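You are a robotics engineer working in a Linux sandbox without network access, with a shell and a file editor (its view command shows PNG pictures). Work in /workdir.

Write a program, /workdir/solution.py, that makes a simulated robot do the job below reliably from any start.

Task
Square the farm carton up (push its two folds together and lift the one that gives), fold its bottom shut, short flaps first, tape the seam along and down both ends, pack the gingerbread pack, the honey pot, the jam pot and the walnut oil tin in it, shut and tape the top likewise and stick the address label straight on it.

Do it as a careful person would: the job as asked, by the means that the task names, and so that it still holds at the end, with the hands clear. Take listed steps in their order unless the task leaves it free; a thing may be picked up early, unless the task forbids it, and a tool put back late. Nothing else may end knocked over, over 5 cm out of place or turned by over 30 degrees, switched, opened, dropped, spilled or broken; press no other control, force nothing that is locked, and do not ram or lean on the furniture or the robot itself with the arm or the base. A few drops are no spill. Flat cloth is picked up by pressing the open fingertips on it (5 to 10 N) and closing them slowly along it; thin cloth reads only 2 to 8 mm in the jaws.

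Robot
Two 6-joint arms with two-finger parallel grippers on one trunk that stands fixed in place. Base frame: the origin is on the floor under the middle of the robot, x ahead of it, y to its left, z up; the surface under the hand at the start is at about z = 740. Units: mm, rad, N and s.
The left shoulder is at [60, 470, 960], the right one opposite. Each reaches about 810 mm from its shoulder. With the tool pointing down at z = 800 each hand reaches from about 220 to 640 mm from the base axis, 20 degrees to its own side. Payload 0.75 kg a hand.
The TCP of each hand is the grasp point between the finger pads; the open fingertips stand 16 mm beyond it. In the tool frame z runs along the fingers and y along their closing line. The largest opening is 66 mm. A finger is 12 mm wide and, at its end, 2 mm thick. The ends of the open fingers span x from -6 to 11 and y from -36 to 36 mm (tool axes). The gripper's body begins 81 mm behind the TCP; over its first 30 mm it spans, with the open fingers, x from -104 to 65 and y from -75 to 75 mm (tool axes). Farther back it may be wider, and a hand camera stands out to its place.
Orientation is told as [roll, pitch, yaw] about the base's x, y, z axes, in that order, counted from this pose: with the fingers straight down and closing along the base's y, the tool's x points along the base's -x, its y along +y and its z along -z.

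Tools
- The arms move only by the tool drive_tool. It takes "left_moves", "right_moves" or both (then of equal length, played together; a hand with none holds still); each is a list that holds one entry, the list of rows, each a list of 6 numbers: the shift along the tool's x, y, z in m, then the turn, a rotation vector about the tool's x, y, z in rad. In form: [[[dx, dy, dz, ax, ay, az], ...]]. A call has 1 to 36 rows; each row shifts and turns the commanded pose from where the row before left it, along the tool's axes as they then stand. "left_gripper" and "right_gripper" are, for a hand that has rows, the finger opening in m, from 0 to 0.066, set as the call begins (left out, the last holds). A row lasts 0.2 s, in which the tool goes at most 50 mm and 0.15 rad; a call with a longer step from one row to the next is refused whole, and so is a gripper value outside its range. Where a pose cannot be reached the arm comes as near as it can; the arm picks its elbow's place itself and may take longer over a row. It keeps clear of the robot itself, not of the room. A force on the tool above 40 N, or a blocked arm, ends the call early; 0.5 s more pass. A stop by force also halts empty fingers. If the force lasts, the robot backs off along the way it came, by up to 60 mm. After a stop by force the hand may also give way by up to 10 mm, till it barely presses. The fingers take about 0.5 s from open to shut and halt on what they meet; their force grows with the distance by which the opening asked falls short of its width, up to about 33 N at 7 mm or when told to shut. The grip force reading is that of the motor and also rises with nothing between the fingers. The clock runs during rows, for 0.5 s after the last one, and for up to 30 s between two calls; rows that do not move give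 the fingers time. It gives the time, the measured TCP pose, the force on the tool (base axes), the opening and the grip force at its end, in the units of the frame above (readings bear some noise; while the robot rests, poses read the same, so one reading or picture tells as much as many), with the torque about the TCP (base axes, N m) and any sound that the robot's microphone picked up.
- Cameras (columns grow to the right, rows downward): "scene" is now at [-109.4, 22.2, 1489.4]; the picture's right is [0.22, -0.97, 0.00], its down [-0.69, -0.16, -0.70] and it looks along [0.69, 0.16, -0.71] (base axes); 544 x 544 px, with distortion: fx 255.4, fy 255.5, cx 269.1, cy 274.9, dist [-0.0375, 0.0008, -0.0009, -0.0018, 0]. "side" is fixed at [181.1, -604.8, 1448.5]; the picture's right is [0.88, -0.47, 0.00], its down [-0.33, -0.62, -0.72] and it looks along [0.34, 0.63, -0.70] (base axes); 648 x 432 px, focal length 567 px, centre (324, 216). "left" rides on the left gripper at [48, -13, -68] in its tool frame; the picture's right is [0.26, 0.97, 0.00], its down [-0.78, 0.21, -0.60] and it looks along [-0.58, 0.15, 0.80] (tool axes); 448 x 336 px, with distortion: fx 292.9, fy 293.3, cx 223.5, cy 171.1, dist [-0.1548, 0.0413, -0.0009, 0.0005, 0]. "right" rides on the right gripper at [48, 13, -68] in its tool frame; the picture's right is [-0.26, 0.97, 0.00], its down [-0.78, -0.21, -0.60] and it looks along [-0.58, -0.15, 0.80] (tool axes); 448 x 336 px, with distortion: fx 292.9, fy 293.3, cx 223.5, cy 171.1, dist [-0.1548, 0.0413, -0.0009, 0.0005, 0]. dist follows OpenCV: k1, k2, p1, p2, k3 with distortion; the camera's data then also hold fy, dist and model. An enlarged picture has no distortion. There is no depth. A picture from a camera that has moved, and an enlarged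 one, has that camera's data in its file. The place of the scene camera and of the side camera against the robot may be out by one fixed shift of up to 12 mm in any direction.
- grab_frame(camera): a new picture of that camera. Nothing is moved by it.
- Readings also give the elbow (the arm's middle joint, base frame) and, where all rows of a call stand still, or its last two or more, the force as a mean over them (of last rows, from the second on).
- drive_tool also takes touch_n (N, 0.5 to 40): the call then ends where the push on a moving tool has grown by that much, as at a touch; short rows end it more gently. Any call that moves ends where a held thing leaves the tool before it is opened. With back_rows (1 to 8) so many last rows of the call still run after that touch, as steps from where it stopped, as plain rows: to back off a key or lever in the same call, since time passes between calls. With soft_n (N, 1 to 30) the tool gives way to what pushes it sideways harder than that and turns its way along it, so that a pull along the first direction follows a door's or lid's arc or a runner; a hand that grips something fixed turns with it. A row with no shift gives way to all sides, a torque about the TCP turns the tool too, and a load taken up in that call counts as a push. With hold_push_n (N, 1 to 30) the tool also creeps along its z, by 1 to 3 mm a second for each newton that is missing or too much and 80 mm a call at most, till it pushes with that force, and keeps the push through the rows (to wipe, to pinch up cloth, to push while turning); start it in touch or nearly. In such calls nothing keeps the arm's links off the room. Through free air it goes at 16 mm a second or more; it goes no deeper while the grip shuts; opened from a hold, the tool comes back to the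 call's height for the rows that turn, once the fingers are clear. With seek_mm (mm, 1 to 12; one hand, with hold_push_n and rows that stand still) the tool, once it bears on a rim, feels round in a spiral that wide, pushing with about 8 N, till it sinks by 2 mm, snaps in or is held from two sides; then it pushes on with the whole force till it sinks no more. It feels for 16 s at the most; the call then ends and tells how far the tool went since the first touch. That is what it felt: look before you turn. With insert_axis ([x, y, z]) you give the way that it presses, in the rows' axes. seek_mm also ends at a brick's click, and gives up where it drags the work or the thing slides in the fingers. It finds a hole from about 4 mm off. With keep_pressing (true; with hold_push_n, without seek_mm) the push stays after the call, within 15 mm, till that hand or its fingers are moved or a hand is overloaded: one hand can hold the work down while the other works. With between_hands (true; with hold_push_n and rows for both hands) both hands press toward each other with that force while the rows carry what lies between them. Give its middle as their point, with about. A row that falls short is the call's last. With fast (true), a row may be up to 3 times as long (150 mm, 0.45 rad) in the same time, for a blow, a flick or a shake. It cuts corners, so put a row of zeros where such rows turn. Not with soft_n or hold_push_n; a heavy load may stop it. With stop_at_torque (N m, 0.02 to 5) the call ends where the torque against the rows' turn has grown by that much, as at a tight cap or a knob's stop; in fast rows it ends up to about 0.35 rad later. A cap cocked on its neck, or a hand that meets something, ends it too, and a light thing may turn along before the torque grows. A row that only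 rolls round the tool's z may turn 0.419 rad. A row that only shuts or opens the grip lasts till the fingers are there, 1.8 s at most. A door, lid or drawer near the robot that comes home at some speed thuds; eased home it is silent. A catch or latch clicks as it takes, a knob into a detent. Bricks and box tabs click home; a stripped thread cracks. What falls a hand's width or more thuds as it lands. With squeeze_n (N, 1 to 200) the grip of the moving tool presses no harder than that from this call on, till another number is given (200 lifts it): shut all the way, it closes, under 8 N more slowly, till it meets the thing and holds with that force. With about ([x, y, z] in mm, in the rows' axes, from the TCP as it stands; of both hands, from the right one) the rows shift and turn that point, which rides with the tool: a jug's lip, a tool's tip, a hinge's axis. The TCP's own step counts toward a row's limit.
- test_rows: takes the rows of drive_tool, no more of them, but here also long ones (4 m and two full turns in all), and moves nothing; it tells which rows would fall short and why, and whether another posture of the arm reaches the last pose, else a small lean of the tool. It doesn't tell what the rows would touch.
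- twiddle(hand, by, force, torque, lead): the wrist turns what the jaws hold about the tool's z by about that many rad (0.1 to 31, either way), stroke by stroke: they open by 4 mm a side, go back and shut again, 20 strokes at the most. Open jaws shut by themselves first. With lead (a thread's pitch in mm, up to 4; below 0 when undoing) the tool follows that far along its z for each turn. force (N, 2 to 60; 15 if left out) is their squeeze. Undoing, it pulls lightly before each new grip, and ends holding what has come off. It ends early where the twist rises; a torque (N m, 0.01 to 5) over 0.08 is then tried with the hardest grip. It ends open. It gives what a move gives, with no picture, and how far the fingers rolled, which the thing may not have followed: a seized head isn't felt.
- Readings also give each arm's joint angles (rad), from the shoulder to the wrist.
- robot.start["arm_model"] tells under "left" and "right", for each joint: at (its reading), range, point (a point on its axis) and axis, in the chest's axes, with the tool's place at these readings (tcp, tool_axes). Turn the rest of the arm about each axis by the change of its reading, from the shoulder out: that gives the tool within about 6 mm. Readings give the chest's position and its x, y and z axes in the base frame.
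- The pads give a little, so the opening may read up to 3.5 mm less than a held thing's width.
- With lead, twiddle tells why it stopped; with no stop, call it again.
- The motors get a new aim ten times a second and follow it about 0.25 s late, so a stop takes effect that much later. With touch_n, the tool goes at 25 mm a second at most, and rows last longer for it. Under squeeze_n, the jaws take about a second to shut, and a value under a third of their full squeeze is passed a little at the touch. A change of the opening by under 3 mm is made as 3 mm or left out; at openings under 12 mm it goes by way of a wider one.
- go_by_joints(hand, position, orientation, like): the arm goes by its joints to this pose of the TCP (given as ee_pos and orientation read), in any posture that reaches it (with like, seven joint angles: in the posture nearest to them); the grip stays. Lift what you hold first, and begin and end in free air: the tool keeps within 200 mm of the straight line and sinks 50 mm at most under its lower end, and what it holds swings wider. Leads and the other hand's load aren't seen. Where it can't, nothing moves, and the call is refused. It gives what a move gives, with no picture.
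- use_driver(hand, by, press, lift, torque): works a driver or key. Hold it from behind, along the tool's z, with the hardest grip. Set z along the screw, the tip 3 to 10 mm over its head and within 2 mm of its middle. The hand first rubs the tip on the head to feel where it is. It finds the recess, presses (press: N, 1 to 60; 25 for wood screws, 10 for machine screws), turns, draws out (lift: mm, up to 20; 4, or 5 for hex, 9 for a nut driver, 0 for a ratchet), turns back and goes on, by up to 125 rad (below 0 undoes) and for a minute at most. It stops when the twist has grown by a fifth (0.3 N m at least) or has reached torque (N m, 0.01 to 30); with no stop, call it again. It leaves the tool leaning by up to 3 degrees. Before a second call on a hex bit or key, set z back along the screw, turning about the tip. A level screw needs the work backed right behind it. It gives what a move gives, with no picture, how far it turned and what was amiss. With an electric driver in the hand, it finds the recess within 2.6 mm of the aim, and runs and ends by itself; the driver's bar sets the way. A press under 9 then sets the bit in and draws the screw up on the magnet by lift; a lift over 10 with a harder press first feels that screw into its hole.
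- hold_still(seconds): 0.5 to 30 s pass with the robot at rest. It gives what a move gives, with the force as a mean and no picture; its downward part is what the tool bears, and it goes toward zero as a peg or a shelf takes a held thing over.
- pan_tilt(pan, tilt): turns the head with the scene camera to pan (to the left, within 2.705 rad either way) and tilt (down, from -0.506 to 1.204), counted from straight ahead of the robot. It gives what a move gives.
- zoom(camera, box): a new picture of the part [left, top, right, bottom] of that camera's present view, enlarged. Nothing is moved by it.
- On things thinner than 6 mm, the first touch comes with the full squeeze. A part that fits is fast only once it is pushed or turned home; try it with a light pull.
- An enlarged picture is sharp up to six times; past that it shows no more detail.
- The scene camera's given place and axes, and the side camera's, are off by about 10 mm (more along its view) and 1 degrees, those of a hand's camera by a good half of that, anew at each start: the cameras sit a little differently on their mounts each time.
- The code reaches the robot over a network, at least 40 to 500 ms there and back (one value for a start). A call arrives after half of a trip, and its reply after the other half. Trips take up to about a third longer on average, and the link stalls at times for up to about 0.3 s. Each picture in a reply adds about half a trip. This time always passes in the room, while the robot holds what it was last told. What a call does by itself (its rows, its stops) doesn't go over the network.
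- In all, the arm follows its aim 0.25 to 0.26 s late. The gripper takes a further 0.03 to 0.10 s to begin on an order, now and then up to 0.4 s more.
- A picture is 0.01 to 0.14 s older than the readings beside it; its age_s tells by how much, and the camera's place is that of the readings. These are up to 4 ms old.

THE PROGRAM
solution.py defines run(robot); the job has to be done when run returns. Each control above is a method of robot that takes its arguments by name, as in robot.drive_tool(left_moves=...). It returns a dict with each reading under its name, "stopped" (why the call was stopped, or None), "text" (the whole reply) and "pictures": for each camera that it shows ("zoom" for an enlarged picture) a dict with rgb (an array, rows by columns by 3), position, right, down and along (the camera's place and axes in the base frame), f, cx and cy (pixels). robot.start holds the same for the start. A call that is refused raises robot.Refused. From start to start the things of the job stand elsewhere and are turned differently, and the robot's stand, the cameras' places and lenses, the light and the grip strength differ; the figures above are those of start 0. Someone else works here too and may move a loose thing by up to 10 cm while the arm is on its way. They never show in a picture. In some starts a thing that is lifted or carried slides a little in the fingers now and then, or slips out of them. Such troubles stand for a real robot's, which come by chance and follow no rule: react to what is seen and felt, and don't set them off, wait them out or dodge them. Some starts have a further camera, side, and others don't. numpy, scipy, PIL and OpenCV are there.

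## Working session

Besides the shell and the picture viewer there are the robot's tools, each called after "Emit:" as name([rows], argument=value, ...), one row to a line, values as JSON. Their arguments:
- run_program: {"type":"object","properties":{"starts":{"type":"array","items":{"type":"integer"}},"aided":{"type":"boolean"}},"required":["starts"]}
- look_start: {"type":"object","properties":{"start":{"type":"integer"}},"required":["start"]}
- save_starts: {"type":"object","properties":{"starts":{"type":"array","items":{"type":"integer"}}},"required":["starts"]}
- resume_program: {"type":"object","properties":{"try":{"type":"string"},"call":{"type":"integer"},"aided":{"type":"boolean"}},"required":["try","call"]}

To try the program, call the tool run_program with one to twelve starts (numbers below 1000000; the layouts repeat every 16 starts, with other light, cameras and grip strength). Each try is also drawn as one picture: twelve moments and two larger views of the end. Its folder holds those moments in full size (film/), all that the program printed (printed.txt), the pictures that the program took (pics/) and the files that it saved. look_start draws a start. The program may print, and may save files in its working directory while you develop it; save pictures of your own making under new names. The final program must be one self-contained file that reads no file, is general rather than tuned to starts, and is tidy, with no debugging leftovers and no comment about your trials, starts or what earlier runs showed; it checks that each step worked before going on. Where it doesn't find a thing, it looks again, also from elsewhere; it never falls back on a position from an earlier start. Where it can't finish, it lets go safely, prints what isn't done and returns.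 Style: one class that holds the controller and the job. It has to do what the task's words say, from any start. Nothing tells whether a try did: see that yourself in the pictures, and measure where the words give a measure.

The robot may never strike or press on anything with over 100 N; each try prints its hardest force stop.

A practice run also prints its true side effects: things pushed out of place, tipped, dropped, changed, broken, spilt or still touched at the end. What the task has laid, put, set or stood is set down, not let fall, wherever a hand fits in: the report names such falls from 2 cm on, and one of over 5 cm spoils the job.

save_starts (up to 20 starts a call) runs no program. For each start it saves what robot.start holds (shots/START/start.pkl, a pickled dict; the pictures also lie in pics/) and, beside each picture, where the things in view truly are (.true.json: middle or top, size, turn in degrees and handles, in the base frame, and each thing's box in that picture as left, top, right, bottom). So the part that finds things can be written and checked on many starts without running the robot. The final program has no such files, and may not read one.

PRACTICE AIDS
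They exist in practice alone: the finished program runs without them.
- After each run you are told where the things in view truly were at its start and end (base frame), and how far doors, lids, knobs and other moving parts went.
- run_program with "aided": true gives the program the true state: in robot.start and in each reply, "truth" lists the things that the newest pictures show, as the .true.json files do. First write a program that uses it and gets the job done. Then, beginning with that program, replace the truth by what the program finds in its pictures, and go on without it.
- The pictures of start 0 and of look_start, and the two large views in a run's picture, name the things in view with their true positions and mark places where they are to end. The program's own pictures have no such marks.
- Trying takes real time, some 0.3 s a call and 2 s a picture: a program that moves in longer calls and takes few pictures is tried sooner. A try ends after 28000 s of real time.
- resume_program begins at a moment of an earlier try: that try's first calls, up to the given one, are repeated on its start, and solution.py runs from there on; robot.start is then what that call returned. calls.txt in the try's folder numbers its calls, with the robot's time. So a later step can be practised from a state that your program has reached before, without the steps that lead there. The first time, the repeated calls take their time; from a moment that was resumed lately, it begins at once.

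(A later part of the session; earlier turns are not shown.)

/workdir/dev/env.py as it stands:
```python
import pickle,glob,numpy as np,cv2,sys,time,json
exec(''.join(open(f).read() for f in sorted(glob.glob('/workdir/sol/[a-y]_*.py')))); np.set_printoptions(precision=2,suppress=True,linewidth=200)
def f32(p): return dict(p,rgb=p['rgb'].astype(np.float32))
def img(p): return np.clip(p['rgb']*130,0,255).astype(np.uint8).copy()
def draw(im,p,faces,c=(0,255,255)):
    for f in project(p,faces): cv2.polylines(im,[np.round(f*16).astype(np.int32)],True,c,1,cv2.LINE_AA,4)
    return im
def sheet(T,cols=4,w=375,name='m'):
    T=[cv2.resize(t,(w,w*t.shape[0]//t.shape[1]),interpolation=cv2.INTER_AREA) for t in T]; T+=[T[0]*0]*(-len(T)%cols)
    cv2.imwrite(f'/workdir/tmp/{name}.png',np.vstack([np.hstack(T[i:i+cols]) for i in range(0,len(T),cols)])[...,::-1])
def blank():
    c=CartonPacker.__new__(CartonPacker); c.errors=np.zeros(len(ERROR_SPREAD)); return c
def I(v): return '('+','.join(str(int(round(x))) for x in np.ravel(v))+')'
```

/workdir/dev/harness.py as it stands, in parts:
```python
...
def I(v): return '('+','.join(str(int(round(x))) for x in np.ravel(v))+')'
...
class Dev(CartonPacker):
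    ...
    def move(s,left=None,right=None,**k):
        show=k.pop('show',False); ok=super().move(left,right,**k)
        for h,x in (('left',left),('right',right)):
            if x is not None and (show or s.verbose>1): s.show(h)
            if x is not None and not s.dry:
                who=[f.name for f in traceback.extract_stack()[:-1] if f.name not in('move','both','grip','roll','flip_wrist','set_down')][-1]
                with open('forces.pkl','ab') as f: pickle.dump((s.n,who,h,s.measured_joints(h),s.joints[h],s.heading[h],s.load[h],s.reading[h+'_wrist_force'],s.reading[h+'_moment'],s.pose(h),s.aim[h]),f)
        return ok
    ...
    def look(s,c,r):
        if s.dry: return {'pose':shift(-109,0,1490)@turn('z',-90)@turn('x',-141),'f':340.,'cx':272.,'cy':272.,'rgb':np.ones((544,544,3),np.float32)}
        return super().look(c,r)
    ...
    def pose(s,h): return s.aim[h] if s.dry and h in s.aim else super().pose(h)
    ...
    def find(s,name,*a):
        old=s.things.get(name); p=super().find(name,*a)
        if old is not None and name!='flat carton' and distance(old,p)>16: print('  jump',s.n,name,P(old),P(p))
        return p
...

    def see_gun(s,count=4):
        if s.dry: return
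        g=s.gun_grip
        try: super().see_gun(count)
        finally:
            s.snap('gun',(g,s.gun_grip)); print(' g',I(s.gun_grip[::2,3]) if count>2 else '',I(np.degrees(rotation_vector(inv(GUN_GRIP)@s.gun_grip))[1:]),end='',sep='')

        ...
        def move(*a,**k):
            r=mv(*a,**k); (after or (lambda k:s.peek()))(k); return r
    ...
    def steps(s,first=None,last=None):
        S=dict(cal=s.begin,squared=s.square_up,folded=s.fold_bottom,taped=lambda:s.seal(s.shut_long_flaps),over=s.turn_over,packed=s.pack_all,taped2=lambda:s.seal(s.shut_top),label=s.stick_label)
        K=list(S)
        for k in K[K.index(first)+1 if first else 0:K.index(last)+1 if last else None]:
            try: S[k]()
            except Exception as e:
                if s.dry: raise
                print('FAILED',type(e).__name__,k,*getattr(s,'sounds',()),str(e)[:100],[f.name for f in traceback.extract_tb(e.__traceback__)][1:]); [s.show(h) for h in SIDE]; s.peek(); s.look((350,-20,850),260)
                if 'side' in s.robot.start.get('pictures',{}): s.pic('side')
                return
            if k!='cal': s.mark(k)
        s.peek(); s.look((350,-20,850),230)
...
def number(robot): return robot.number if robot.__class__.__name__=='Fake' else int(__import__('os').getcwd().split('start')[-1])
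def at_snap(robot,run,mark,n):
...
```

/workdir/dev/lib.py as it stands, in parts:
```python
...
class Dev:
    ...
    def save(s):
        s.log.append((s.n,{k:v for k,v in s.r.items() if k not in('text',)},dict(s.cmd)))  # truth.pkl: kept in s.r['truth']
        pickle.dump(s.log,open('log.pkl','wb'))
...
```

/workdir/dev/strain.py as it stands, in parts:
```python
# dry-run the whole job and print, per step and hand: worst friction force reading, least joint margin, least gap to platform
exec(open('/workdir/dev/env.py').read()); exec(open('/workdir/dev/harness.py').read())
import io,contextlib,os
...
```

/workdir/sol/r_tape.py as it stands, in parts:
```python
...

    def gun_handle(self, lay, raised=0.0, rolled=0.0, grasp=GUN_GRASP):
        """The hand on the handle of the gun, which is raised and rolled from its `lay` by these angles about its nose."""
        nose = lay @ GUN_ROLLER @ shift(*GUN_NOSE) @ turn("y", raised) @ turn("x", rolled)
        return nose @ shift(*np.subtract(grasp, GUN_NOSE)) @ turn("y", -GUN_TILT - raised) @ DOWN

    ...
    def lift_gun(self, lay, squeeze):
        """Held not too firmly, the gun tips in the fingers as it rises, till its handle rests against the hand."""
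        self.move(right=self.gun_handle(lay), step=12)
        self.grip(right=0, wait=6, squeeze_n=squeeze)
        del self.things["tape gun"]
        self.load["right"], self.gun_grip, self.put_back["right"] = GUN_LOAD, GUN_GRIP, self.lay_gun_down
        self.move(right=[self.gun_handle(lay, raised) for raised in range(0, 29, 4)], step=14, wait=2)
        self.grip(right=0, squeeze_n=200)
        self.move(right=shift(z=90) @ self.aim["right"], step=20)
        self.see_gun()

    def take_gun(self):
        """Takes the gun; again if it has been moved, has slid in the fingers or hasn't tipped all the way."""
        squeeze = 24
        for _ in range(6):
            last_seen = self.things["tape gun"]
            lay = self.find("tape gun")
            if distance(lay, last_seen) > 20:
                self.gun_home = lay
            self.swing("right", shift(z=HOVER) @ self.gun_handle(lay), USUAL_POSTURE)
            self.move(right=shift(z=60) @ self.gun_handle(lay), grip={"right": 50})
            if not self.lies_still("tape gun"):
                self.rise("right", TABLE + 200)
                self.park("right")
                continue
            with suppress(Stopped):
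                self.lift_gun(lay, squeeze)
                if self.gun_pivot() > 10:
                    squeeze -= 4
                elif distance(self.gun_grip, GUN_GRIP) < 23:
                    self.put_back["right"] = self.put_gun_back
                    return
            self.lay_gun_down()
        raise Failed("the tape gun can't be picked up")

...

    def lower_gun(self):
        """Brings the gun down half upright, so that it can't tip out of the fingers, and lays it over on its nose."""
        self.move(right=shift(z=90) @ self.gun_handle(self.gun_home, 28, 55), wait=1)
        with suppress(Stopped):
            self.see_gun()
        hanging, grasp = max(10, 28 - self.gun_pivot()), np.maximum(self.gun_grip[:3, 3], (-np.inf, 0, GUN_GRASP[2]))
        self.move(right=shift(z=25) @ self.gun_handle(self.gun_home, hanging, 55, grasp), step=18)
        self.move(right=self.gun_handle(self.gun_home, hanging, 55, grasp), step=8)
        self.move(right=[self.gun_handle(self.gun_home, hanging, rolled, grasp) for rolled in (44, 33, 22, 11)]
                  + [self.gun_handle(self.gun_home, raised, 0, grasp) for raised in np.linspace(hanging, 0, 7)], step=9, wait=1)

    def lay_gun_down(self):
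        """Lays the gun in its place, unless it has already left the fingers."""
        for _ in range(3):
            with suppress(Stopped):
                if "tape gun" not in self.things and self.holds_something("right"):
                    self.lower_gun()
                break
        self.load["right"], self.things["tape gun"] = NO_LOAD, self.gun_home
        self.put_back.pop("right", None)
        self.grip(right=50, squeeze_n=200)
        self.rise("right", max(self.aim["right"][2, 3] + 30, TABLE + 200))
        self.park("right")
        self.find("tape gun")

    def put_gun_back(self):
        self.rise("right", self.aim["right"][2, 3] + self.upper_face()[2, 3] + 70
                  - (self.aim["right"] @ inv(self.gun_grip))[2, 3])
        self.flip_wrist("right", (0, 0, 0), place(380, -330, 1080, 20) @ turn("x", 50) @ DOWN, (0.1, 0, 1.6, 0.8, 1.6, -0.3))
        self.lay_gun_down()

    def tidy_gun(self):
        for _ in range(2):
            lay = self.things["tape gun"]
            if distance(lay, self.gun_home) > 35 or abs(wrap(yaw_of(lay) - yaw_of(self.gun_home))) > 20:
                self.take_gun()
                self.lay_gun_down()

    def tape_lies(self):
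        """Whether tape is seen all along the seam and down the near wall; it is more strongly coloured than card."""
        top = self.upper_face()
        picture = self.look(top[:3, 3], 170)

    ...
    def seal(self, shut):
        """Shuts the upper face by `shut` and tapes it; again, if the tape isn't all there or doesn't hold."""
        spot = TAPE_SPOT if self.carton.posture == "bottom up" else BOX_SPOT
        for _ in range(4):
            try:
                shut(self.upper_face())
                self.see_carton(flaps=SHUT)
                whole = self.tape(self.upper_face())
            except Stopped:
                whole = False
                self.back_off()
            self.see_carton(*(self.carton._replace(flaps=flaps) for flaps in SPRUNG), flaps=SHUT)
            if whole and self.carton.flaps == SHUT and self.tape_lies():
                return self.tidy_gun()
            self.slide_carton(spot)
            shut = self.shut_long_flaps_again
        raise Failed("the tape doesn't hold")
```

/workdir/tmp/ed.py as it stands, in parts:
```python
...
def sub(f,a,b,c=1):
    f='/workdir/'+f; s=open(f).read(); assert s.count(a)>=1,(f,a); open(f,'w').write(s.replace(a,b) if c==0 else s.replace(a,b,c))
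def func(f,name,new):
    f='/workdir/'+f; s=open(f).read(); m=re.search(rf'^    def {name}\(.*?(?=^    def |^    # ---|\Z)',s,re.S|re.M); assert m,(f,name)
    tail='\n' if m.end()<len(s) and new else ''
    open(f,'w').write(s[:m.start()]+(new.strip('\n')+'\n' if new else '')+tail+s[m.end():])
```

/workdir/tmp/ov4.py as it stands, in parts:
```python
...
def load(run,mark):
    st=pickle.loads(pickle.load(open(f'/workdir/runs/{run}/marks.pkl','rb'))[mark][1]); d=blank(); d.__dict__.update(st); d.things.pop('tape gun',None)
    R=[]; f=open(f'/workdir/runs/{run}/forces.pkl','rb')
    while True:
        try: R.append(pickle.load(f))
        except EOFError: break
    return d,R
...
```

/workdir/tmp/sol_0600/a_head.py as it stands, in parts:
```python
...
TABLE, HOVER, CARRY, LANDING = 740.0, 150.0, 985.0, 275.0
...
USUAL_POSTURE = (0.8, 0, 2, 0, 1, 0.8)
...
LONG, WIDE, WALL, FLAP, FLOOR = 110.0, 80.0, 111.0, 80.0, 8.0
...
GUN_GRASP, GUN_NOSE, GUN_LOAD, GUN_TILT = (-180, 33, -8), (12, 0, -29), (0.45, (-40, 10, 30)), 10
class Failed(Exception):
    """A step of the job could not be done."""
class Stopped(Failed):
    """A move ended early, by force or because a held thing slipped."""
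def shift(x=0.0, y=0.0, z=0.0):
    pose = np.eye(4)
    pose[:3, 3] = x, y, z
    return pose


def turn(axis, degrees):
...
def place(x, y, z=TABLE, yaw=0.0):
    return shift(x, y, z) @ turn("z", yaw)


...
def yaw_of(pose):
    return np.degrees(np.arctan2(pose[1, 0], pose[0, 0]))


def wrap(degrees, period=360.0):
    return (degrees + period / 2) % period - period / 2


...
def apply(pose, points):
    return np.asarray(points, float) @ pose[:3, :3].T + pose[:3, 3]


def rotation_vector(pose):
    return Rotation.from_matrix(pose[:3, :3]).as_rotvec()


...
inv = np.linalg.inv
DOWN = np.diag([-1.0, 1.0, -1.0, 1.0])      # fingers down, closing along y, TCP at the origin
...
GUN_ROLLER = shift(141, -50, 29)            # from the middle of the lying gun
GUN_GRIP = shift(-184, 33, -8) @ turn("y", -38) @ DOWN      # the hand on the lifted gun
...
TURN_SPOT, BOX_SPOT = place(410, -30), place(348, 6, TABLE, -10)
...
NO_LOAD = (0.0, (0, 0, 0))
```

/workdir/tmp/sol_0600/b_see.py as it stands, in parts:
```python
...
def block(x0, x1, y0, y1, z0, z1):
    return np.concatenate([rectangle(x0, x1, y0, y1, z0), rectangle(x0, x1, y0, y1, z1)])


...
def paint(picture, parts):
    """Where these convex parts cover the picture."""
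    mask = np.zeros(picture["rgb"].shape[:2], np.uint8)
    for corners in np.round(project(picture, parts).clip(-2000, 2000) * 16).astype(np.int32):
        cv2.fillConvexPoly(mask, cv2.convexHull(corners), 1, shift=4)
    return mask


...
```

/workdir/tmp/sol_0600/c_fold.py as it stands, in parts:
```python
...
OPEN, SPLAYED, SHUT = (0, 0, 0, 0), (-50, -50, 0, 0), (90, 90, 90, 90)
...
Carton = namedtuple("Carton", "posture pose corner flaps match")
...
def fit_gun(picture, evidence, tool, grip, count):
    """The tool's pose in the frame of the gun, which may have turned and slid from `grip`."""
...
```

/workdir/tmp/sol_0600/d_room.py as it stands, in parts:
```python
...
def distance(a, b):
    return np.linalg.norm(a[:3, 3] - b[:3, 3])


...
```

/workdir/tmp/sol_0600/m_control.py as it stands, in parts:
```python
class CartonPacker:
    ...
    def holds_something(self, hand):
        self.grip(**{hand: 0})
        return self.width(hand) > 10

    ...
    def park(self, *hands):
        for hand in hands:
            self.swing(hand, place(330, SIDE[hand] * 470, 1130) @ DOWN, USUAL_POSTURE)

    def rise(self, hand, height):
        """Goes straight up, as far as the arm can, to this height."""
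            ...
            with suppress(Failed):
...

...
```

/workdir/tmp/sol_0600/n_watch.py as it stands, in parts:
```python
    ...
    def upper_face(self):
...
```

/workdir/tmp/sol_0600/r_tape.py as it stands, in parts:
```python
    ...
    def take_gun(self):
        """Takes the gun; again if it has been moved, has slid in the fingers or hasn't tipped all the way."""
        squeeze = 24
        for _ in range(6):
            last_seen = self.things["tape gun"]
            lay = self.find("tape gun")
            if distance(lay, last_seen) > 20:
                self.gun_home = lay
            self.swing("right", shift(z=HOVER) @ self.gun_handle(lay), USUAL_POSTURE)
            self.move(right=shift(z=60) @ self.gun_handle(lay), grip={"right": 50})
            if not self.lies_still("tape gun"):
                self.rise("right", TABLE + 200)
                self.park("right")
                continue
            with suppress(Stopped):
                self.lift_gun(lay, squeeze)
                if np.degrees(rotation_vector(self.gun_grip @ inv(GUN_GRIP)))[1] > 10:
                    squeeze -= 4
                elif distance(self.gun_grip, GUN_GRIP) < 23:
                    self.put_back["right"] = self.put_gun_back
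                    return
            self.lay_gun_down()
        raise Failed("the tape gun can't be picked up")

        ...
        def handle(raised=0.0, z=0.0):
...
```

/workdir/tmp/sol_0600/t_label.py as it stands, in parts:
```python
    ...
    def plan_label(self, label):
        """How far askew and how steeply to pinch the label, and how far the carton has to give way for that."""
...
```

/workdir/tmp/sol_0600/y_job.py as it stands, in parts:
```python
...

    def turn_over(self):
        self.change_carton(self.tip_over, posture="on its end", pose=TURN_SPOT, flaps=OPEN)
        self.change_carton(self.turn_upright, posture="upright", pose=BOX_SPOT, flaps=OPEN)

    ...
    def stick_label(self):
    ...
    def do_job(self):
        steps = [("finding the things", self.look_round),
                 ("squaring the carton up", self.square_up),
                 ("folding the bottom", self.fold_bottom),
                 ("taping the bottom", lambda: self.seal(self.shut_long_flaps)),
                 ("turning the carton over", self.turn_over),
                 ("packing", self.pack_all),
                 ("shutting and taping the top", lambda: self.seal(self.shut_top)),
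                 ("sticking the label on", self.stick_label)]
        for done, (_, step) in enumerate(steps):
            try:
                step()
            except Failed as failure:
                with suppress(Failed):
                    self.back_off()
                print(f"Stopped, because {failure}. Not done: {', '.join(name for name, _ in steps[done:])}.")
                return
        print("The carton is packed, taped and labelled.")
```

Emit:
resume_program(try="122_start41", call=488, aided=true)

```text
start 41: the program ran to its end; ended at 896 s after 14 calls; force stops 0; side effects: fp carton back top is still touched; fp gun is still touched; fp gun does not stay where it was left; picture: runs/137_start41/film.png
truly, at the start (base frame, mm): farm carton middle [438.0, 39.0, 742.0], turned -104.0 degrees; gingerbread pack middle [307.0, 352.0, 761.0], turned -106.0 degrees; farm carton inside top [390.0, 50.0, 823.0], turned -104.0 degrees; honey pot middle [291.0, -316.0, 769.0], turned -117.0 degrees; jam pot middle [568.0, -313.0, 769.0], turned -39.0 degrees; walnut oil tin middle [287.0, 227.0, 774.0], turned 71.0 degrees; address label middle [447.0, 257.0, 815.0], turned -76.0 degrees; farm carton back wall middle [400.0, -117.0, 751.0], turned to 178.0 degrees (shut 90.0, open 0.0); farm carton right wall middle [393.0, -146.0, 745.0], turned to 2.0 degrees (shut 90.0, open 0.0); farm carton back bottom flap middle [307.0, -94.0, 751.0], turned to 0.0 degrees (shut 90.0, open 0.0); farm carton right bottom flap middle [303.0, -124.0, 745.0], turned to -0.0 degrees (shut 90.0, open 0.0); farm carton back top flap middle [494.0, -140.0, 751.0], turned to 0.0 degrees (shut 90.0, open 0.0); label feeder middle [479.0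, 265.0, 777.0], turned -76.0 degrees; farm carton left bottom flap middle [356.0, 90.0, 748.0], turned to 0.0 degrees (shut 90.0, open 0.0); farm carton front bottom flap middle [345.0, 62.0, 742.0], turned to 0.0 degrees (shut 90.0, open 0.0); farm carton left wall middle [446.0, 68.0, 748.0], turned to 2.0 degrees (shut 90.0, open 0.0)
truly, at the end (base frame, mm): farm carton middle [347.0, -86.0, 797.0], turned 170.0 degrees; address label middle [447.0, 257.0, 815.0], turned -76.0 degrees; farm carton back top flap middle [362.0, 36.0, 853.0], turned to 90.3 degrees (shut 90.0, open 0.0); farm carton right top flap middle [288.0, 8.0, 849.0], turned to 90.0 degrees (shut 90.0, open 0.0); farm carton back wall middle [369.0, 76.0, 797.0], turned to 92.1 degrees (shut 90.0, open 0.0); red tape gun middle [517.0, -549.0, 937.0], turned -17.0 degrees; farm carton front top flap middle [354.0, -46.0, 853.0], turned to 90.2 degrees (shut 90.0, open 0.0); farm carton right wall middle [248.0, 13.0, 797.0], turned to 87.9 degrees (shut 90.0, open 0.0); farm carton left top flap middle [428.0, -18.0, 849.0], turned to 90.0 degrees (shut 90.0, open 0.0); label feeder middle [479.0, 265.0, 777.0], turned -76.0 degrees; leaflet middle [701.0, 68.0, 873.0], turned -97.0 degrees; order book middle [790.0, -590.0, 749.0], turned -97.0 degrees
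truly, parts that move: farm carton back wall turns from 90 (shut) to 0 (open) degrees: 178 at the start, 92.1 to 178 on the way, 92.1 at the end; farm carton right wall turns from 90 (shut) to 0 (open) degrees: 2 at the start, 2 to 87.9 on the way, 87.9 at the end; farm carton back bottom flap turns from 90 (shut) to 0 (open) degrees: 0 at the start, 0 to 0 on the way, 0 at the end; farm carton right bottom flap turns from 90 (shut) to 0 (open) degrees: -0 at the start, -0 to -0 on the way, -0 at the end; farm carton back top flap turns from 90 (shut) to 0 (open) degrees: 0 at the start, 0 to 90.3 on the way, 90.3 at the end; farm carton left bottom flap turns from 90 (shut) to 0 (open) degrees: 0 at the start, 0 to 0 on the way, 0 at the end; farm carton front bottom flap turns from 90 (shut) to 0 (open) degrees: 0 at the start, 0 to 0 on the way, 0 at the end; farm carton left wall turns from 90 (shut) to 0 (open) degrees: 2 at the start, 2 to 2 on the way, 2 at the end
 g(-185,-5)(7,-10) g(-200,-8)(3,-8)#494 r p(407,-397,1039) e(1,1,0) r(0,0,0) F(11,-2,-3) w22.8
 g(-199,-5)(3,-8)#497 r p(431,-465,997) e(1,0,0) r(0,1,0) F(2,-1,0) w22.8
 g(-138,-15)(-1,32)#500 r p(457,-536,954) e(1,-1,-1) r(0,0,0) F(2,-1,2) w22.8
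 g(-135,-14)(0,30)
```

```bash
cd /workdir && ls runs/137_start41/pics | tail -12; python3 - <<'E'
import glob
from PIL import Image
D='/workdir/runs/137_start41/pics/'
key=lambda f:int(f.split('/')[-1].split('_')[0])
z=sorted(glob.glob(D+'*zoom*.png'),key=key)[-5:]; r=sorted(glob.glob(D+'*right*.png'),key=key)[-5:]
im=Image.new('RGB',(1500,525))
for i,(a,b) in enumerate(zip(z,r)):
    im.paste(Image.open(a).resize((300,300),Image.LANCZOS),(i*300,0)); im.paste(Image.open(b).resize((300,225),Image.LANCZOS),(i*300,300))
im.save('/workdir/tmp/m.png')
E
```

```text
552_zoom.json
552_zoom.png
553_right.json
553_right.png
555_zoom.json
555_zoom.png
556_right.json
556_right.png
558_zoom.json
558_zoom.png
559_right.json
559_right.png
```

View /workdir/tmp/m.png

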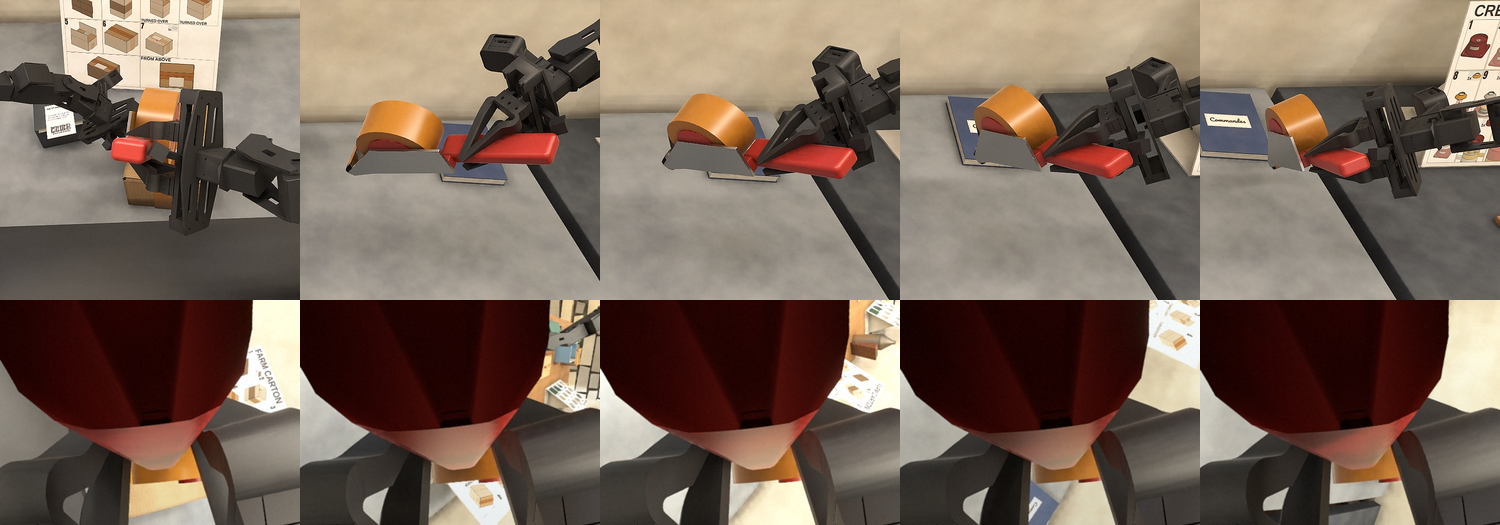

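```bash
cd /workdir && cp tmp/sol_0600/r_tape.py sol/r_tape.py && python3 - <<'E'
exec(open('/workdir/tmp/ed.py').read())
func('sol/r_tape.py','gun_handle','''
    def gun_handle(self, lay, raised=0.0, grasp=GUN_GRASP):
        """The hand on the handle of the gun, which is raised from its `lay` by this angle about its nose."""
        nose = lay @ GUN_ROLLER @ shift(*GUN_NOSE) @ turn("y", raised)
        return place(*apply(nose, np.subtract(grasp, GUN_NOSE)), yaw_of(lay)) @ turn("y", -GUN_TILT) @ DOWN

    def gun_pivot(self):
        """How far the gun is from having tipped against the hand."""
        return np.degrees(rotation_vector(self.gun_grip @ inv(GUN_GRIP)))[1]
''')
sub('sol/r_tape.py','if np.degrees(rotation_vector(self.gun_grip @ inv(GUN_GRIP)))[1] > 10:','if self.gun_pivot() > 10:')
func('sol/r_tape.py','lay_gun_down','''
    def lower_gun(self):
        """Sets the gun's nose down, however it hangs in the fingers, and lowers its handle."""
        self.move(right=shift(z=110) @ self.gun_handle(self.gun_home, 31))
        with suppress(Stopped):
            self.see_gun(tipped=(0, 25, 50))
        hanging = 31 - min(3, self.gun_pivot())
        grasp = np.clip(self.gun_grip[:3, 3], (-220, 33, -8), (-170, 33, 6))
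        arc = [self.gun_handle(self.gun_home, raised, grasp) for raised in np.linspace(hanging, 0, int(hanging / 4))]
        self.move(right=shift(z=22) @ arc[0], step=18)
        self.move(right=arc, step=9, wait=1)

    def lay_gun_down(self):
        """Lays the gun in its place, unless it has already left the fingers, and looks where it lies."""
        for _ in range(3):
            with suppress(Stopped):
                if "tape gun" not in self.things and self.holds_something("right"):
                    self.lower_gun()
                break
        self.load["right"], self.things["tape gun"] = NO_LOAD, self.gun_home
        self.put_back.pop("right", None)
        self.grip(right=50, squeeze_n=200)
        self.rise("right", max(self.aim["right"][2, 3] + 30, TABLE + 200))
        self.park("right")
        with suppress(Failed):
            self.find("tape gun")
''')
func('sol/r_tape.py','tidy_gun','''
    def tidy_gun(self):
        """Brings the gun back to its place if it has slipped from the fingers and lies elsewhere."""
        for _ in range(3):
            lay = self.locate_gun()
            if distance(lay, self.gun_home) < 35 and abs(wrap(yaw_of(lay) - yaw_of(self.gun_home))) < 20:
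                return
            self.take_gun()
            self.lay_gun_down()
        raise Failed("the tape gun doesn't come to lie in its place")
''')
sub('sol/r_tape.py','''    def take_gun(self):''','''    def locate_gun(self):
        """Where the gun lies. If someone else has moved it, that is its place from now on."""
        last_seen = self.things["tape gun"]
        lay = self.find("tape gun")
        if distance(lay, last_seen) > 20:
            self.gun_home = lay
        return lay

    def take_gun(self):''')
sub('sol/r_tape.py','''            last_seen = self.things["tape gun"]
            lay = self.find("tape gun")
            if distance(lay, last_seen) > 20:
                self.gun_home = lay
            self.swing''','''            lay = self.locate_gun()
            self.swing''')
sub('sol/r_tape.py','''                return self.tidy_gun()''','''                return''')
sub('sol/y_job.py','''    def turn_over(self):
''','''    def turn_over(self):
        self.tidy_gun()
''')
sub('sol/y_job.py','''("sticking the label on", self.stick_label)]''','''("sticking the label on", self.stick_label),
                 ("putting the tape gun in its place", self.tidy_gun)]''')
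func('sol/n_watch.py','see_gun','''
    def see_gun(self, count=4, tipped=(0,)):
        """Finds how the gun lies in the hand: its pivot between the pads, its twist, and how far it has slid."""
        tool = self.pose("right")
        picture = self.look(apply(tool @ inv(self.gun_grip), (-140, 20, 0)), 200 + max(tipped))
        seam = paint(picture, apply(self.upper_face(), [block(-LONG, LONG, -28, 28, 0, 0)]))
        evidence = self.evidence(picture, "red", "tape") * (seam == 0)
        grip, match = max((fit_gun(picture, evidence, tool, self.gun_grip @ turn("y", -angle), count) for angle in tipped),
                          key=lambda fit: fit[1])
        if match < 0.15:
            raise Stopped("the tape gun isn't seen in the hand")
        self.gun_grip = grip
''')
sub('dev/harness.py','''    def see_gun(s,count=4):
        if s.dry: return
        g=s.gun_grip
        try: super().see_gun(count)''','''    def see_gun(s,count=4,**k):
        if s.dry: return
        g=s.gun_grip
        try: super().see_gun(count,**k)''')
sub('dev/harness.py',"label=s.stick_label)","label=lambda:(s.stick_label(),s.tidy_gun()))")
E
grep -n "def see_gun" -B3 -A3 sol/n_watch.py | head; grep -n "upper_face" sol/n_watch.py; dev/b 0 <<'E'
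@safely
def run(robot):
    t=robot.start['time']; n=number(robot)
    C=[(1227.7,'134_start32',607),(0,'130_start32',599),(0,'122_start41',488),(0,'122_start32',583)]
    def tm(r,k): return float([l for l in open(f'/workdir/runs/{r}/calls.txt') if l.startswith(f'{k} ')][0].split()[1])
    _,r,k=min(C,key=lambda c:abs(tm(*c[1:])-t))
    d=at_snap(robot,r,'packed',k); d.things.pop('tape gun',None); d.w['right']=22; d.put_back['right']=d.put_gun_back
    d.verbose=2; d.put_gun_back(); d.verbose=0
    print('gun',I((inv(d.gun_home)@d.things['tape gun'])[:2,3]),I(yaw_of(inv(d.gun_home)@d.things['tape gun'])))
    d.tidy_gun()
    print('gun',I((inv(d.gun_home)@d.things['tape gun'])[:2,3]),I(yaw_of(inv(d.gun_home)@d.things['tape gun'])))
E
```

```text
72-                self.back_off()
73-            self.see_carton(self.carton, pose=spot)
74-
75:    def see_gun(self, count=4, tipped=(0,)):
76-        """Finds how the gun lies in the hand: its pivot between the pads, its twist, and how far it has slid."""
77-        tool = self.pose("right")
78-        picture = self.look(apply(tool @ inv(self.gun_grip), (-140, 20, 0)), 200 + max(tipped))
56:        height = self.upper_face()[2, 3] - TABLE - 30
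79:        seam = paint(picture, apply(self.upper_face(), [block(-LONG, LONG, -28, 28, 0, 0)]))
87:    def upper_face(self):
dry ok
```

Emit:
resume_program(try="134_start32", call=607, aided=true)

```text
start 32: the program ran to its end; ended at 1254 s after 11 calls; force stops 0; side effects: fp carton back top is still touched; picture: runs/138_start32/film.png
truly, at the start (base frame, mm): gingerbread pack middle [371.0, 338.0, 761.0], turned 119.0 degrees; farm carton inside top [365.0, -22.0, 823.0], turned -11.0 degrees; honey pot middle [317.0, -243.0, 769.0], turned 121.0 degrees; jam pot middle [632.0, -264.0, 769.0], turned -9.0 degrees; walnut oil tin middle [270.0, 254.0, 774.0], turned -99.0 degrees; address label middle [544.0, 269.0, 815.0], turned -104.0 degrees; farm carton left bottom flap middle [327.0, -58.0, 748.0], turned to 0.0 degrees (shut 90.0, open 0.0); farm carton front bottom flap middle [356.0, -68.0, 742.0], turned to 0.0 degrees (shut 90.0, open 0.0); farm carton left wall middle [346.0, 32.0, 748.0], turned to 2.0 degrees (shut 90.0, open 0.0); farm carton back bottom flap middle [513.0, -100.0, 751.0], turned to 0.0 degrees (shut 90.0, open 0.0); farm carton left top flap middle [364.0, 123.0, 748.0], turned to 0.0 degrees (shut 90.0, open 0.0); farm carton back wall middle [532.0, -5.0, 751.0], turned to 178.0 degrees (shut 90.0, open 0.0); farm carton front top flap middle [394.0, 121.0, 742.0], turned to 0.0 degrees (shut 90.0, open 0.0); farm carton back top flap middle [551.0, 89.0, 751.0], turned to 0.0 degrees (shut 90.0, open 0.0); label feeder middle [576.0, 261.0, 777.0], turned -104.0 degrees; red tape gun middle [453.0, -437.0, 769.0], turned 4.0 degrees
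truly, at the end (base frame, mm): address label middle [544.0, 269.0, 815.0], turned -104.0 degrees; farm carton back top flap middle [354.0, 32.0, 853.0], turned to 90.3 degrees (shut 90.0, open 0.0); farm carton right top flap middle [280.0, 3.0, 849.0], turned to 90.0 degrees (shut 90.0, open 0.0); farm carton back wall middle [360.0, 72.0, 797.0], turned to 92.1 degrees (shut 90.0, open 0.0); farm carton front top flap middle [347.0, -50.0, 853.0], turned to 90.0 degrees (shut 90.0, open 0.0); farm carton right wall middle [240.0, 8.0, 797.0], turned to 87.9 degrees (shut 90.0, open 0.0); farm carton left top flap middle [421.0, -21.0, 849.0], turned to 90.0 degrees (shut 90.0, open 0.0); farm carton left wall middle [461.0, -26.0, 797.0], turned to 87.9 degrees (shut 90.0, open 0.0); label feeder middle [576.0, 261.0, 777.0], turned -104.0 degrees; red tape gun middle [464.0, -440.0, 769.0], turned 4.0 degrees
truly, parts that move: farm carton left bottom flap turns from 90 (shut) to 0 (open) degrees: 0 at the start, 0 to 0 on the way, 0 at the end; farm carton front bottom flap turns from 90 (shut) to 0 (open) degrees: 0 at the start, 0 to 0 on the way, 0 at the end; farm carton left wall turns from 90 (shut) to 0 (open) degrees: 2 at the start, 2 to 87.9 on the way, 87.9 at the end; farm carton back bottom flap turns from 90 (shut) to 0 (open) degrees: 0 at the start, 0 to 0 on the way, 0 at the end; farm carton left top flap turns from 90 (shut) to 0 (open) degrees: 0 at the start, 0 to 90 on the way, 90 at the end; farm carton back wall turns from 90 (shut) to 0 (open) degrees: 178 at the start, 92.1 to 178 on the way, 92.1 at the end; farm carton front top flap turns from 90 (shut) to 0 (open) degrees: 0 at the start, 0 to 90 on the way, 90 at the end; farm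 carton back top flap turns from 90 (shut) to 0 (open) degrees: 0 at the start, 0 to 90.3 on the way, 90.3 at the end
#608 r p(331,-332,1118) e(1,-2,-2) r(0,0,0) F(-7,-3,-10) w21.4
#609 r p(332,-333,1119) e(2,-3,-1) r(0,0,0) F(-6,-4,-10) w21.4
#610 r p(457,-450,965) e(2,-1,-2) r(0,0,0) F(-9,0,-6) w21.2
 g(-186,-17)(5,-7)#612 r p(445,-451,872) e(1,-1,-2) r(0,0,0) F(1,0,0) w21.2
#613 r p(414,-454,761) e(3,-2,0) r(0,0,-1) F(2,0,3) w19.8
#614 r p(412,-454,759) e(1,-2,-2) r(0,0,0) F(1,-1,4) w49.7
#615 r p(412,-456,940) e(1,-3,0) r(0,0,0) F(0,0,-6) w49.7
gun (11,-4) (0)
gun (11,-4) (-1)
```

```bash
cd /workdir && cat sol/t_label.py; sed -n 1,95p sol/p_square.py; grep -ho " plan ([^)]*)  *label ([^)]*) [-0-9.]*" runs/12[0-2]_*/printed.txt runs/11[0-9]_*/printed.txt
```

```text
    # ---------------------------------------------------------------- the label

    def label_tips(self, pinch, x, z, tilt=30.0):
        """The left hand, nearly level and closing up and down, with its fingertips at (x, z) from the pinch."""
        return pinch @ shift(x, 0, z) @ turn("y", tilt - 90) @ turn("z", 90) @ TIP

    def peeling(self, label, askew, tilt):
        """The hand's way to the label's end that stands out over the feeder, and away with it."""
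        return [self.label_tips(label @ LABEL_END @ turn("z", askew), *at, tilt)
                for at in ((-35, 80), (-23, 0), (0, 0), (-1, 6), (-18, 32), (-45, 85))]

    def plan_label(self, label):
        """How far askew and how steeply to pinch the label, and how far the carton has to give way for that."""
        def cost(plan):
            askew, tilt, aside = plan
            way = self.peeling(label, askew, tilt)
            points = swept(way, hand_points(24))
            room = gap(points, dict(self.obstacles(*LOOKS), carton=shift(y=-aside) @ self.carton.pose))
            return (1000 * (not self.can_follow("left", way)) + 30 * max(0, 20 - room)
                    + abs(askew + 15) + 2 * tilt + aside / 3 + 30 * (aside > 0))

        return min(itertools.product(range(-45, 6, 10), (30, 38, 46, 52), range(0, 141, 35)), key=cost)

    def label_spot(self):
        return self.upper_face() @ shift(0, 36, 1.5)

    def take_label(self):
        """Peels the label off the feeder and brings it over the carton; gives how far askew it is pinched."""
        for _ in range(4):
            askew, tilt, aside = self.plan_label(self.find("label"))
            self.slide_carton(shift(y=-aside) @ self.carton.pose)
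            way = self.peeling(self.find("label"), askew, tilt)
            try:
                self.swing("left", way[0], USUAL_POSTURE)
                self.move(left=way[1], grip={"left": 24}, step=20)
                self.move(left=way[2], step=8, wait=1)
            except Stopped:
                self.back_off()
                continue
            self.grip(left=0)
            self.move(left=way[3:5], step=6)
            self.move(left=way[5], step=12)
            self.flip_wrist("left", (0, 0, 16), self.laying(askew, 16, 105), None)
            if self.look_closely("label", self.things["label"])[1] < 0.5:
                return askew
            self.back_off()
        raise Failed("the label stays on the feeder")

    def laying(self, askew, *at):
        return self.label_tips(self.label_spot() @ shift(LABEL_END[0, 3] + 6) @ turn("z", askew), *at)

    def dab(self, spot, x, y, z):
        return spot @ shift(x, y, z) @ turn("x", 25) @ turn("z", -90) @ TIP

    def lay_label(self, askew):
        """Touches the label's free end down first, lays it along, and lets go once the right hand holds it down."""
        def tips(*at):
            return self.laying(askew, *at)

        spot = self.label_spot()
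        self.move(left=tips(16, 56), step=8)
        self.move(left=[tips(7, 40), tips(2, 24), tips(0, 9, 33)], step=5, wait=1)
        self.swing("right", self.dab(spot, 30, -6, 90), USUAL_POSTURE)
        self.move(right=self.dab(spot, 30, 0, 15), grip={"right": 0})
        self.move(right=self.dab(spot, 30, 0, -7), step=5, wait=1)
        self.grip(left=16)
        self.move(left=[tips(-16, 12, 34), tips(-40, 28, 34)], step=6)
        self.move(left=tips(-55, 75))
        self.swing("left", place(300, 330, 1050) @ DOWN, USUAL_POSTURE)
        self.move(right=self.dab(spot, 30, 0, 14), step=12)
        self.move(right=self.dab(spot, 0, -80, 120))
        self.park(*SIDE)

    def see_label(self):
        """Where the label lies on the carton."""
        spot = self.label_spot()
        lower = shift(z=TABLE + LABEL_END[2, 3] - spot[2, 3])
        picture = self.look(spot[:3, 3], 150)
        pose, match = find_thing(dict(picture, pose=lower @ picture["pose"]), "label", at_height(spot, TABLE))
        if match < 0.7:
            raise Failed("the label isn't seen on the carton")
        return place(*pose[:2, 3], spot[2, 3], yaw_of(spot) + wrap(yaw_of(pose) - yaw_of(spot), 180))

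    def press_label(self, label):
        self.swing("right", self.dab(label, 0, -6, 90), USUAL_POSTURE)
        self.move(right=self.dab(label, 0, 0, 30), grip={"right": 0})
        for x, y in ((0, 0), (-38, 0), (-38, 21), (0, 21), (38, 21), (38, -21), (0, -21), (-38, -21)):
            self.move(right=[self.dab(label, x, y, z) for z in (14, 5, -6)], step=9, wait=1)
            self.move(right=self.dab(label, x, y, 14), step=12)
        self.move(right=self.dab(label, 0, -80, 120))
        self.park("right")

    # ---------------------------------------------------------------- squaring up

    def fold_pose(self, front, side, y, z, lean):
        """Shut fingers with their tips at (y, z) across the lying carton, leaning outward."""
        return front @ shift(0, y, z) @ turn("x", -side * lean) @ TIP

    def pry_open(self, front, height):
        """Pushes the two folds together and lifts the right one; False if the carton stays flat.

        The push has a lever of a few millimetres only, and only if the right fingertips bear on the
        crease itself, `height` over the table.
        """
        def left(y, z):
            return self.fold_pose(front, 1, y, z, 43)

        def right(y, z, lean=32):
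            return self.fold_pose(front, -1, y, z, lean)

        def tip(hand):
            return apply(inv(front) @ self.pose(hand), (0, 0, 16))

        self.swing("left", left(122, 130), USUAL_POSTURE)
        self.swing("right", right(-288, 130), USUAL_POSTURE)
        self.move(left(115, 22), right(-282, 22), grip={"left": 0, "right": 0}, step=25)
        if not self.lies_still("flat carton"):
            raise Stopped("the flat carton has been moved")
        self.touch_down(7, left=left(115, 0), right=right(-282, 0))
        z = level = tip("right")[2] + height
        for y in range(-282, -265, 4):
            self.move(right=right(y, z), step=4)
            z += 0.8 * np.clip(level - tip("right")[2], -2, 2)
        self.move(right=right(-261, z), step=3, wait=1)
        for y in range(-258, -213, 4):
            self.move(right=right(y, z + 20), step=4, wait=1)
            if max(self.force(hand) for hand in SIDE) > 29 or tip("right")[1] > -250:
                break
        span = np.linalg.norm(tip("left") - tip("right"))
        if span > 372:
            self.move(right=[right(y + 2, z + 38), right(-240, 60), right(-234, 84)], step=5, wait=1)
            if np.linalg.norm(tip("left") - tip("right")) < span - 8 and self.force("right") > 4:
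                return True
        self.move(right=[right(-256, 25), right(-262, 6, 5), right(-284, 6, 5)], step=5)
        self.move(left(132, 60), right(-288, 60, 5), step=15)
        self.park(*SIDE)
        return False

    def overfold(self, front):
        """Raises the right fold till the carton is square, then folds it past square and back."""
        def right(angle, inward):
            radius = 2 * WIDE - inward
            return self.fold_pose(front, -1, -LONG - radius * cos(angle), 3 + radius * sin(angle), 25)

        def left(angle):
            return self.fold_pose(front, 1, 221 * cos(angle) - LONG, 6 + 221 * sin(angle), min(60, 43 + 0.5 * angle))

        self.move(right=[right(*at) for at in ((45, 6), (55, 4), (65, 2), (75, 0), (84, 0))], step=8)
        self.move(left=[left(angle) for angle in range(4, 48, 6)], step=7, wait=1)
        self.move(left=[left(angle) for angle in range(40, 9, -6)], step=7)
        self.move(left=shift(y=2, z=-38) @ self.aim["left"], right=shift(y=22) @ self.aim["right"], step=5)
        self.move(right=[shift(y=-4, z=8) @ self.aim["right"], shift(y=-30, z=60) @ self.aim["right"]], step=5)
        self.move(left=[shift(y=10, z=12) @ self.aim["left"], shift(y=20, z=70) @ self.aim["left"],
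                        shift(y=70, z=200) @ self.aim["left"]], step=20)

    def landing(self, spot, half):
        """Where the carton's edge is to come down: nearer if something is in the way, as far as table is seen."""
        covered = lattice(0, 2 * (LONG + WIDE - half) + 26, -half - 12, half + 12, 17, 77)
        edge = place(LANDING, spot[1, 3], TABLE - 7)
        while gap(apply(edge, covered), self.obstacles(*GOODS)) < 0 and edge[0, 3] > 240:
            picture = self.look((250, spot[1, 3], TABLE), 160)
            strip = project(picture, apply(edge, lattice(max(-45, 228 - edge[0, 3]), -10, -half, half, 7, 7, 5)))
            if np.mean(sample(np.float32(coloured(picture, "grey")), strip)) < 0.9:
                break
            edge = shift(-12) @ edge
        return edge

    def stand_up(self, before, middle, half, corner, spot, height, pitch=52.0):
        """Pinches the two upright flaps of the lying carton, `half` from `middle`, and stands it at `spot`.

        The hands come in by way of `before`. The far lower edge lies `corner` behind and below the pinch.
        The wrists can't turn the whole way; the table rights the carton in the fingers as it is set down.
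        """
        def pinch(pose, side, back=0.0):
            return pose @ shift(y=side * half) @ turn("y", -pitch) @ DOWN @ shift(z=-back)

        edge = self.landing(spot, half)
        for hand, side in SIDE.items():
            self.swing(hand, shift(0, side * 60, 110) @ pinch(before, side, 70), (0.9, -0.5, 2.3, 0, 0.6, 0.9))
        self.both(lambda s: [shift(z=z) @ pinch(before, s, 70) for z in (90, 0)], grip={"left": 66, "right": 66}, step=25)
        self.both(lambda s: pinch(middle, s), step=14)
        self.grip(left=0, right=0)
        most, way = pitch + 22, []
        landed = edge @ turn("y", most) @ shift(-corner[0], 0, corner[1]) @ turn("y", -most)
        for angle in np.linspace(0, most, 8):
            height_over = corner[0] * sin(angle) + corner[1] * cos(angle) + 20 - angle / 7
 plan (-15, 30, 0)  label (6,-2) -5.3
 plan (-15, 30, 0)  label (3,-1) -3.5
 plan (-15, 30, 0)  label (4,-1) -2.2
 plan (-15, 30, 0)  label (3,-3) -3.4
```

```bash
cd /workdir && grep -n "height" sol/p_square.py | sed -n 1,20p; sed -n '/def square_up/,/^    # ---/p' sol/p_square.py | head -40; grep -h "  pry " runs/1[012][0-9]_*/printed.txt | awk '{print $5,$6}' | sort | uniq -c; python3 - <<'E'
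exec(open('/workdir/dev/env.py').read())
L=pickle.load(open('/workdir/dev/lay.pkl','rb'))
for k in range(16):
    c=blank(); c.things=dict(L[k]); c.joints={'left':np.array(USUAL_POSTURE)}; c.carton=Carton(BOX_SPOT@shift(0,-10),'upright',90,SHUT,1) if len(Carton._fields)==5 else None
    print(k,I([*c.things['label'][:2,3],yaw_of(c.things['label'])]),c.plan_label(c.things['label']),end='; ')
print(Carton._fields)
E
grep -h "label (" runs/*/printed.txt | grep -o "label ([^)]*) [-0-9.]*\|plan ([^)]*)" | tr '\n' ' '
```

```text
8:    def pry_open(self, front, height):
12:        crease itself, `height` over the table.
29:        z = level = tip("right")[2] + height
77:    def stand_up(self, before, middle, half, corner, spot, height, pitch=52.0):
95:            height_over = corner[0] * sin(angle) + corner[1] * cos(angle) + 20 - angle / 7
96:            way.append(at_height(blend(middle, landed, (angle / most) ** 3), TABLE + height_over) @ turn("y", angle))
106:        self.both(lambda s: spot @ shift(5, s * half, height + 44) @ DOWN, step=15)
107:        self.both(lambda s: spot @ shift(-25, s * (half + 45), height + 95) @ DOWN, step=20)
119:        for height in (7.8, 8.6, 7) * 4:
123:                if not self.pry_open(flat @ shift(along, 81), height):
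235:        self.move(left=[at_height(tips(1, (30, 110, 60))[0], 1090), *tips(1, (30, 110, 60))], grip={"left": 0})
    def square_up(self):
        self.note_backdrop()
        for height in (7.8, 8.6, 7) * 4:
            try:
                flat, along = self.make_room()
                self.note_backdrop()
                if not self.pry_open(flat @ shift(along, 81), height):
                    continue
                self.overfold(flat @ shift(along, 81))
            except Stopped:
                self.back_off()
            self.park(*SIDE)
            self.carton = Carton("on its side", self.things["flat carton"] @ shift(y=81), 72, OPEN, 0)
            with suppress(Failed):
                self.see_carton(self.carton._replace(corner=4))
                if self.carton.corner > 50:
                    return
        raise Failed("the flat carton doesn't give")

    # ---------------------------------------------------------------- the bottom
      1 102 114
      2 102 117
      2 102 118
      1 106 124
      1 106 125
      1 106 128
      1 114 141
      1 116 144
      1 116 146
      1 117 134
      1 119 144
      1 142 161
      1 142 162
      2 7 False
      1 7 True
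      2 7.8 False
      5 7.8 True
      7 8.6 True
plan (-15, 30, 0) label (6,-2) -5.3 plan (-15, 30, 0) label (3,-1) -3.5 plan (-15, 30, 0) label (4,-1) -2.2 plan (-15, 30, 0) label (3,-3) -3.4 Traceback (most recent call last):
  File "<stdin>", line 5, in <module>
  File "<string>", line 1783, in plan_label
  File "<string>", line 1779, in cost
numpy._core._exceptions._UFuncNoLoopError: ufunc 'matmul' did not contain a loop with signature matching types (dtype('float64'), dtype('<U7')) -> None
```

```bash
cd /workdir && python3 - <<'E'
exec(open('/workdir/dev/env.py').read())
L=pickle.load(open('/workdir/dev/lay.pkl','rb'))
for k in range(16):
    c=blank(); c.things=dict(L[k]); c.joints={'left':np.array(USUAL_POSTURE)}; c.carton=Carton('upright',BOX_SPOT@shift(0,-10),90,SHUT,1)
    print(k,I([*c.things['label'][:2,3],yaw_of(c.things['label'])]),c.plan_label(c.things['label']),end='; ')
E
grep -h "  pry " runs/*/printed.txt | awk 'NF>6{print $5,$6}' | sort | uniq -c; grep -H "  pry " runs/12[0-2]*/printed.txt | cut -c6-; cat runs/122_start38/printed.txt | head -20 | cut -c1-220
```

```text
0 (545,270,-12) (-15, 30, 0); 1 (548,150,0) (-15, 30, 0); 2 (556,194,0) (-15, 30, 0); 3 (483,211,27) (-25, 30, 0); 4 (533,188,24) (-25, 30, 0); 5 (473,260,9) (-15, 30, 0); 6 (384,306,14) (-15, 52, 0); 7 (470,191,-4) (-15, 30, 0); 8 (547,197,6) (-15, 30, 0); 9 (448,257,15) (-15, 30, 0); 10 (539,67,9) (-15, 30, 105); 11 (538,275,-32) (-15, 30, 0); 12 (514,202,3) (-15, 30, 0); 13 (521,265,16) (-15, 30, 0); 14 (639,120,25) (-45, 30, 0); 15 (475,213,1) (-15, 30, 0);       1 102 114
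      2 102 117
      2 102 118
      1 106 124
      1 106 125
      1 106 128
      1 114 141
      1 116 144
      1 116 146
      1 117 134
      1 119 144
      1 142 161
      1 142 162
      2 7 False
      1 7 True
      2 7.8 False
      5 7.8 True
      7 8.6 True
122_start32/printed.txt:  pry 191 224 (395,-13,0) 7.8 False (6)
122_start32/printed.txt:  pry 246 276 (393,-9,1) 8.6 True (9)
122_start35/printed.txt:  pry 191 217 (315,3,5) 7.8 True (18)
122_start38/printed.txt:  pry 322 346 (322,19,-4) 8.6 True (15)
122_start40/printed.txt:  pry 121 148 (367,-27,0) 7.8 True (10)
122_start41/printed.txt:  pry 120 152 (385,-37,0) 7.8 False (7)
122_start41/printed.txt:  pry 175 205 (394,-40,0) 8.6 True (10)
== cal 60       ('(339,80,742)', -99.0, 0)
  #141 un/run/steps/square_up/pry_open/pry_open STOPPED in row 3 (right hand): the force on the tool passed its limit at 40 N (the reading
  back_off 141
   152 s side (345,84,3) -4 (5,-1,2,0) 0.994 (8,0) 
  #194 un/run/steps/square_up/pry_open/pry_open STOPPED in row 10 (right hand): the force on the tool passed its limit at 40 N (the readin
  back_off 194
  #249 un/run/steps/square_up/pry_open/pry_open STOPPED in row 3 (right hand): the force on the tool passed its limit at 44 N (the reading
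  back_off 249
   261 s side (362,20,-4) 72 (0,0,0,0) 0.000 (85,-49) 
  #265 run/run/steps/square_up/make_room/drag STOPPED in row 5 (right hand): the force on the tool passed its limit at 42 N (the reading
  back_off 265
   277 s side (277,74,0) 11 (0,0,0,0) 0.964 (-14,6) 
  still 283 flat carton 0.87 12 True
  pry 322 346 (322,19,-4) 8.6 True (15)
== squared 355 146:thud 199:thud == folded 420  gun (-182,33,-14) (0,3,0)  gun (-188,33,-10) (0,4,-1)     tape NOT all there 479
 gun (-181,33,-15) (0,3,1)  gun (-188,33,-11) (0,4,-1)     tape NOT all there 534
 gun (-181,33,-15) (0,3,0)  gun (-188,33,-10) (0,4,-1)     tape NOT all there 590
 gun (-181,33,-14) (0,3,0)  gun (-189,33,-10) (0,4,-1)     tape NOT all there 645
FAILED Failed taped 452:r 453:rr 454:rr 459:r 460:rr 464:snapr 465:r 466:snap 507:r 508:rr 509:rr 514:r 515:rr 516:snap 519:r 520:r 521:snap 562:r 563:rr 564:rr 569:r 570:rrr 575:snapr 576:r 577:snap 618:r 619:rr 620:rr 
#645 l p(329,471,1131) e(-1,1,1) r(0,0,0) F(0,-1,-6) w0.0
```

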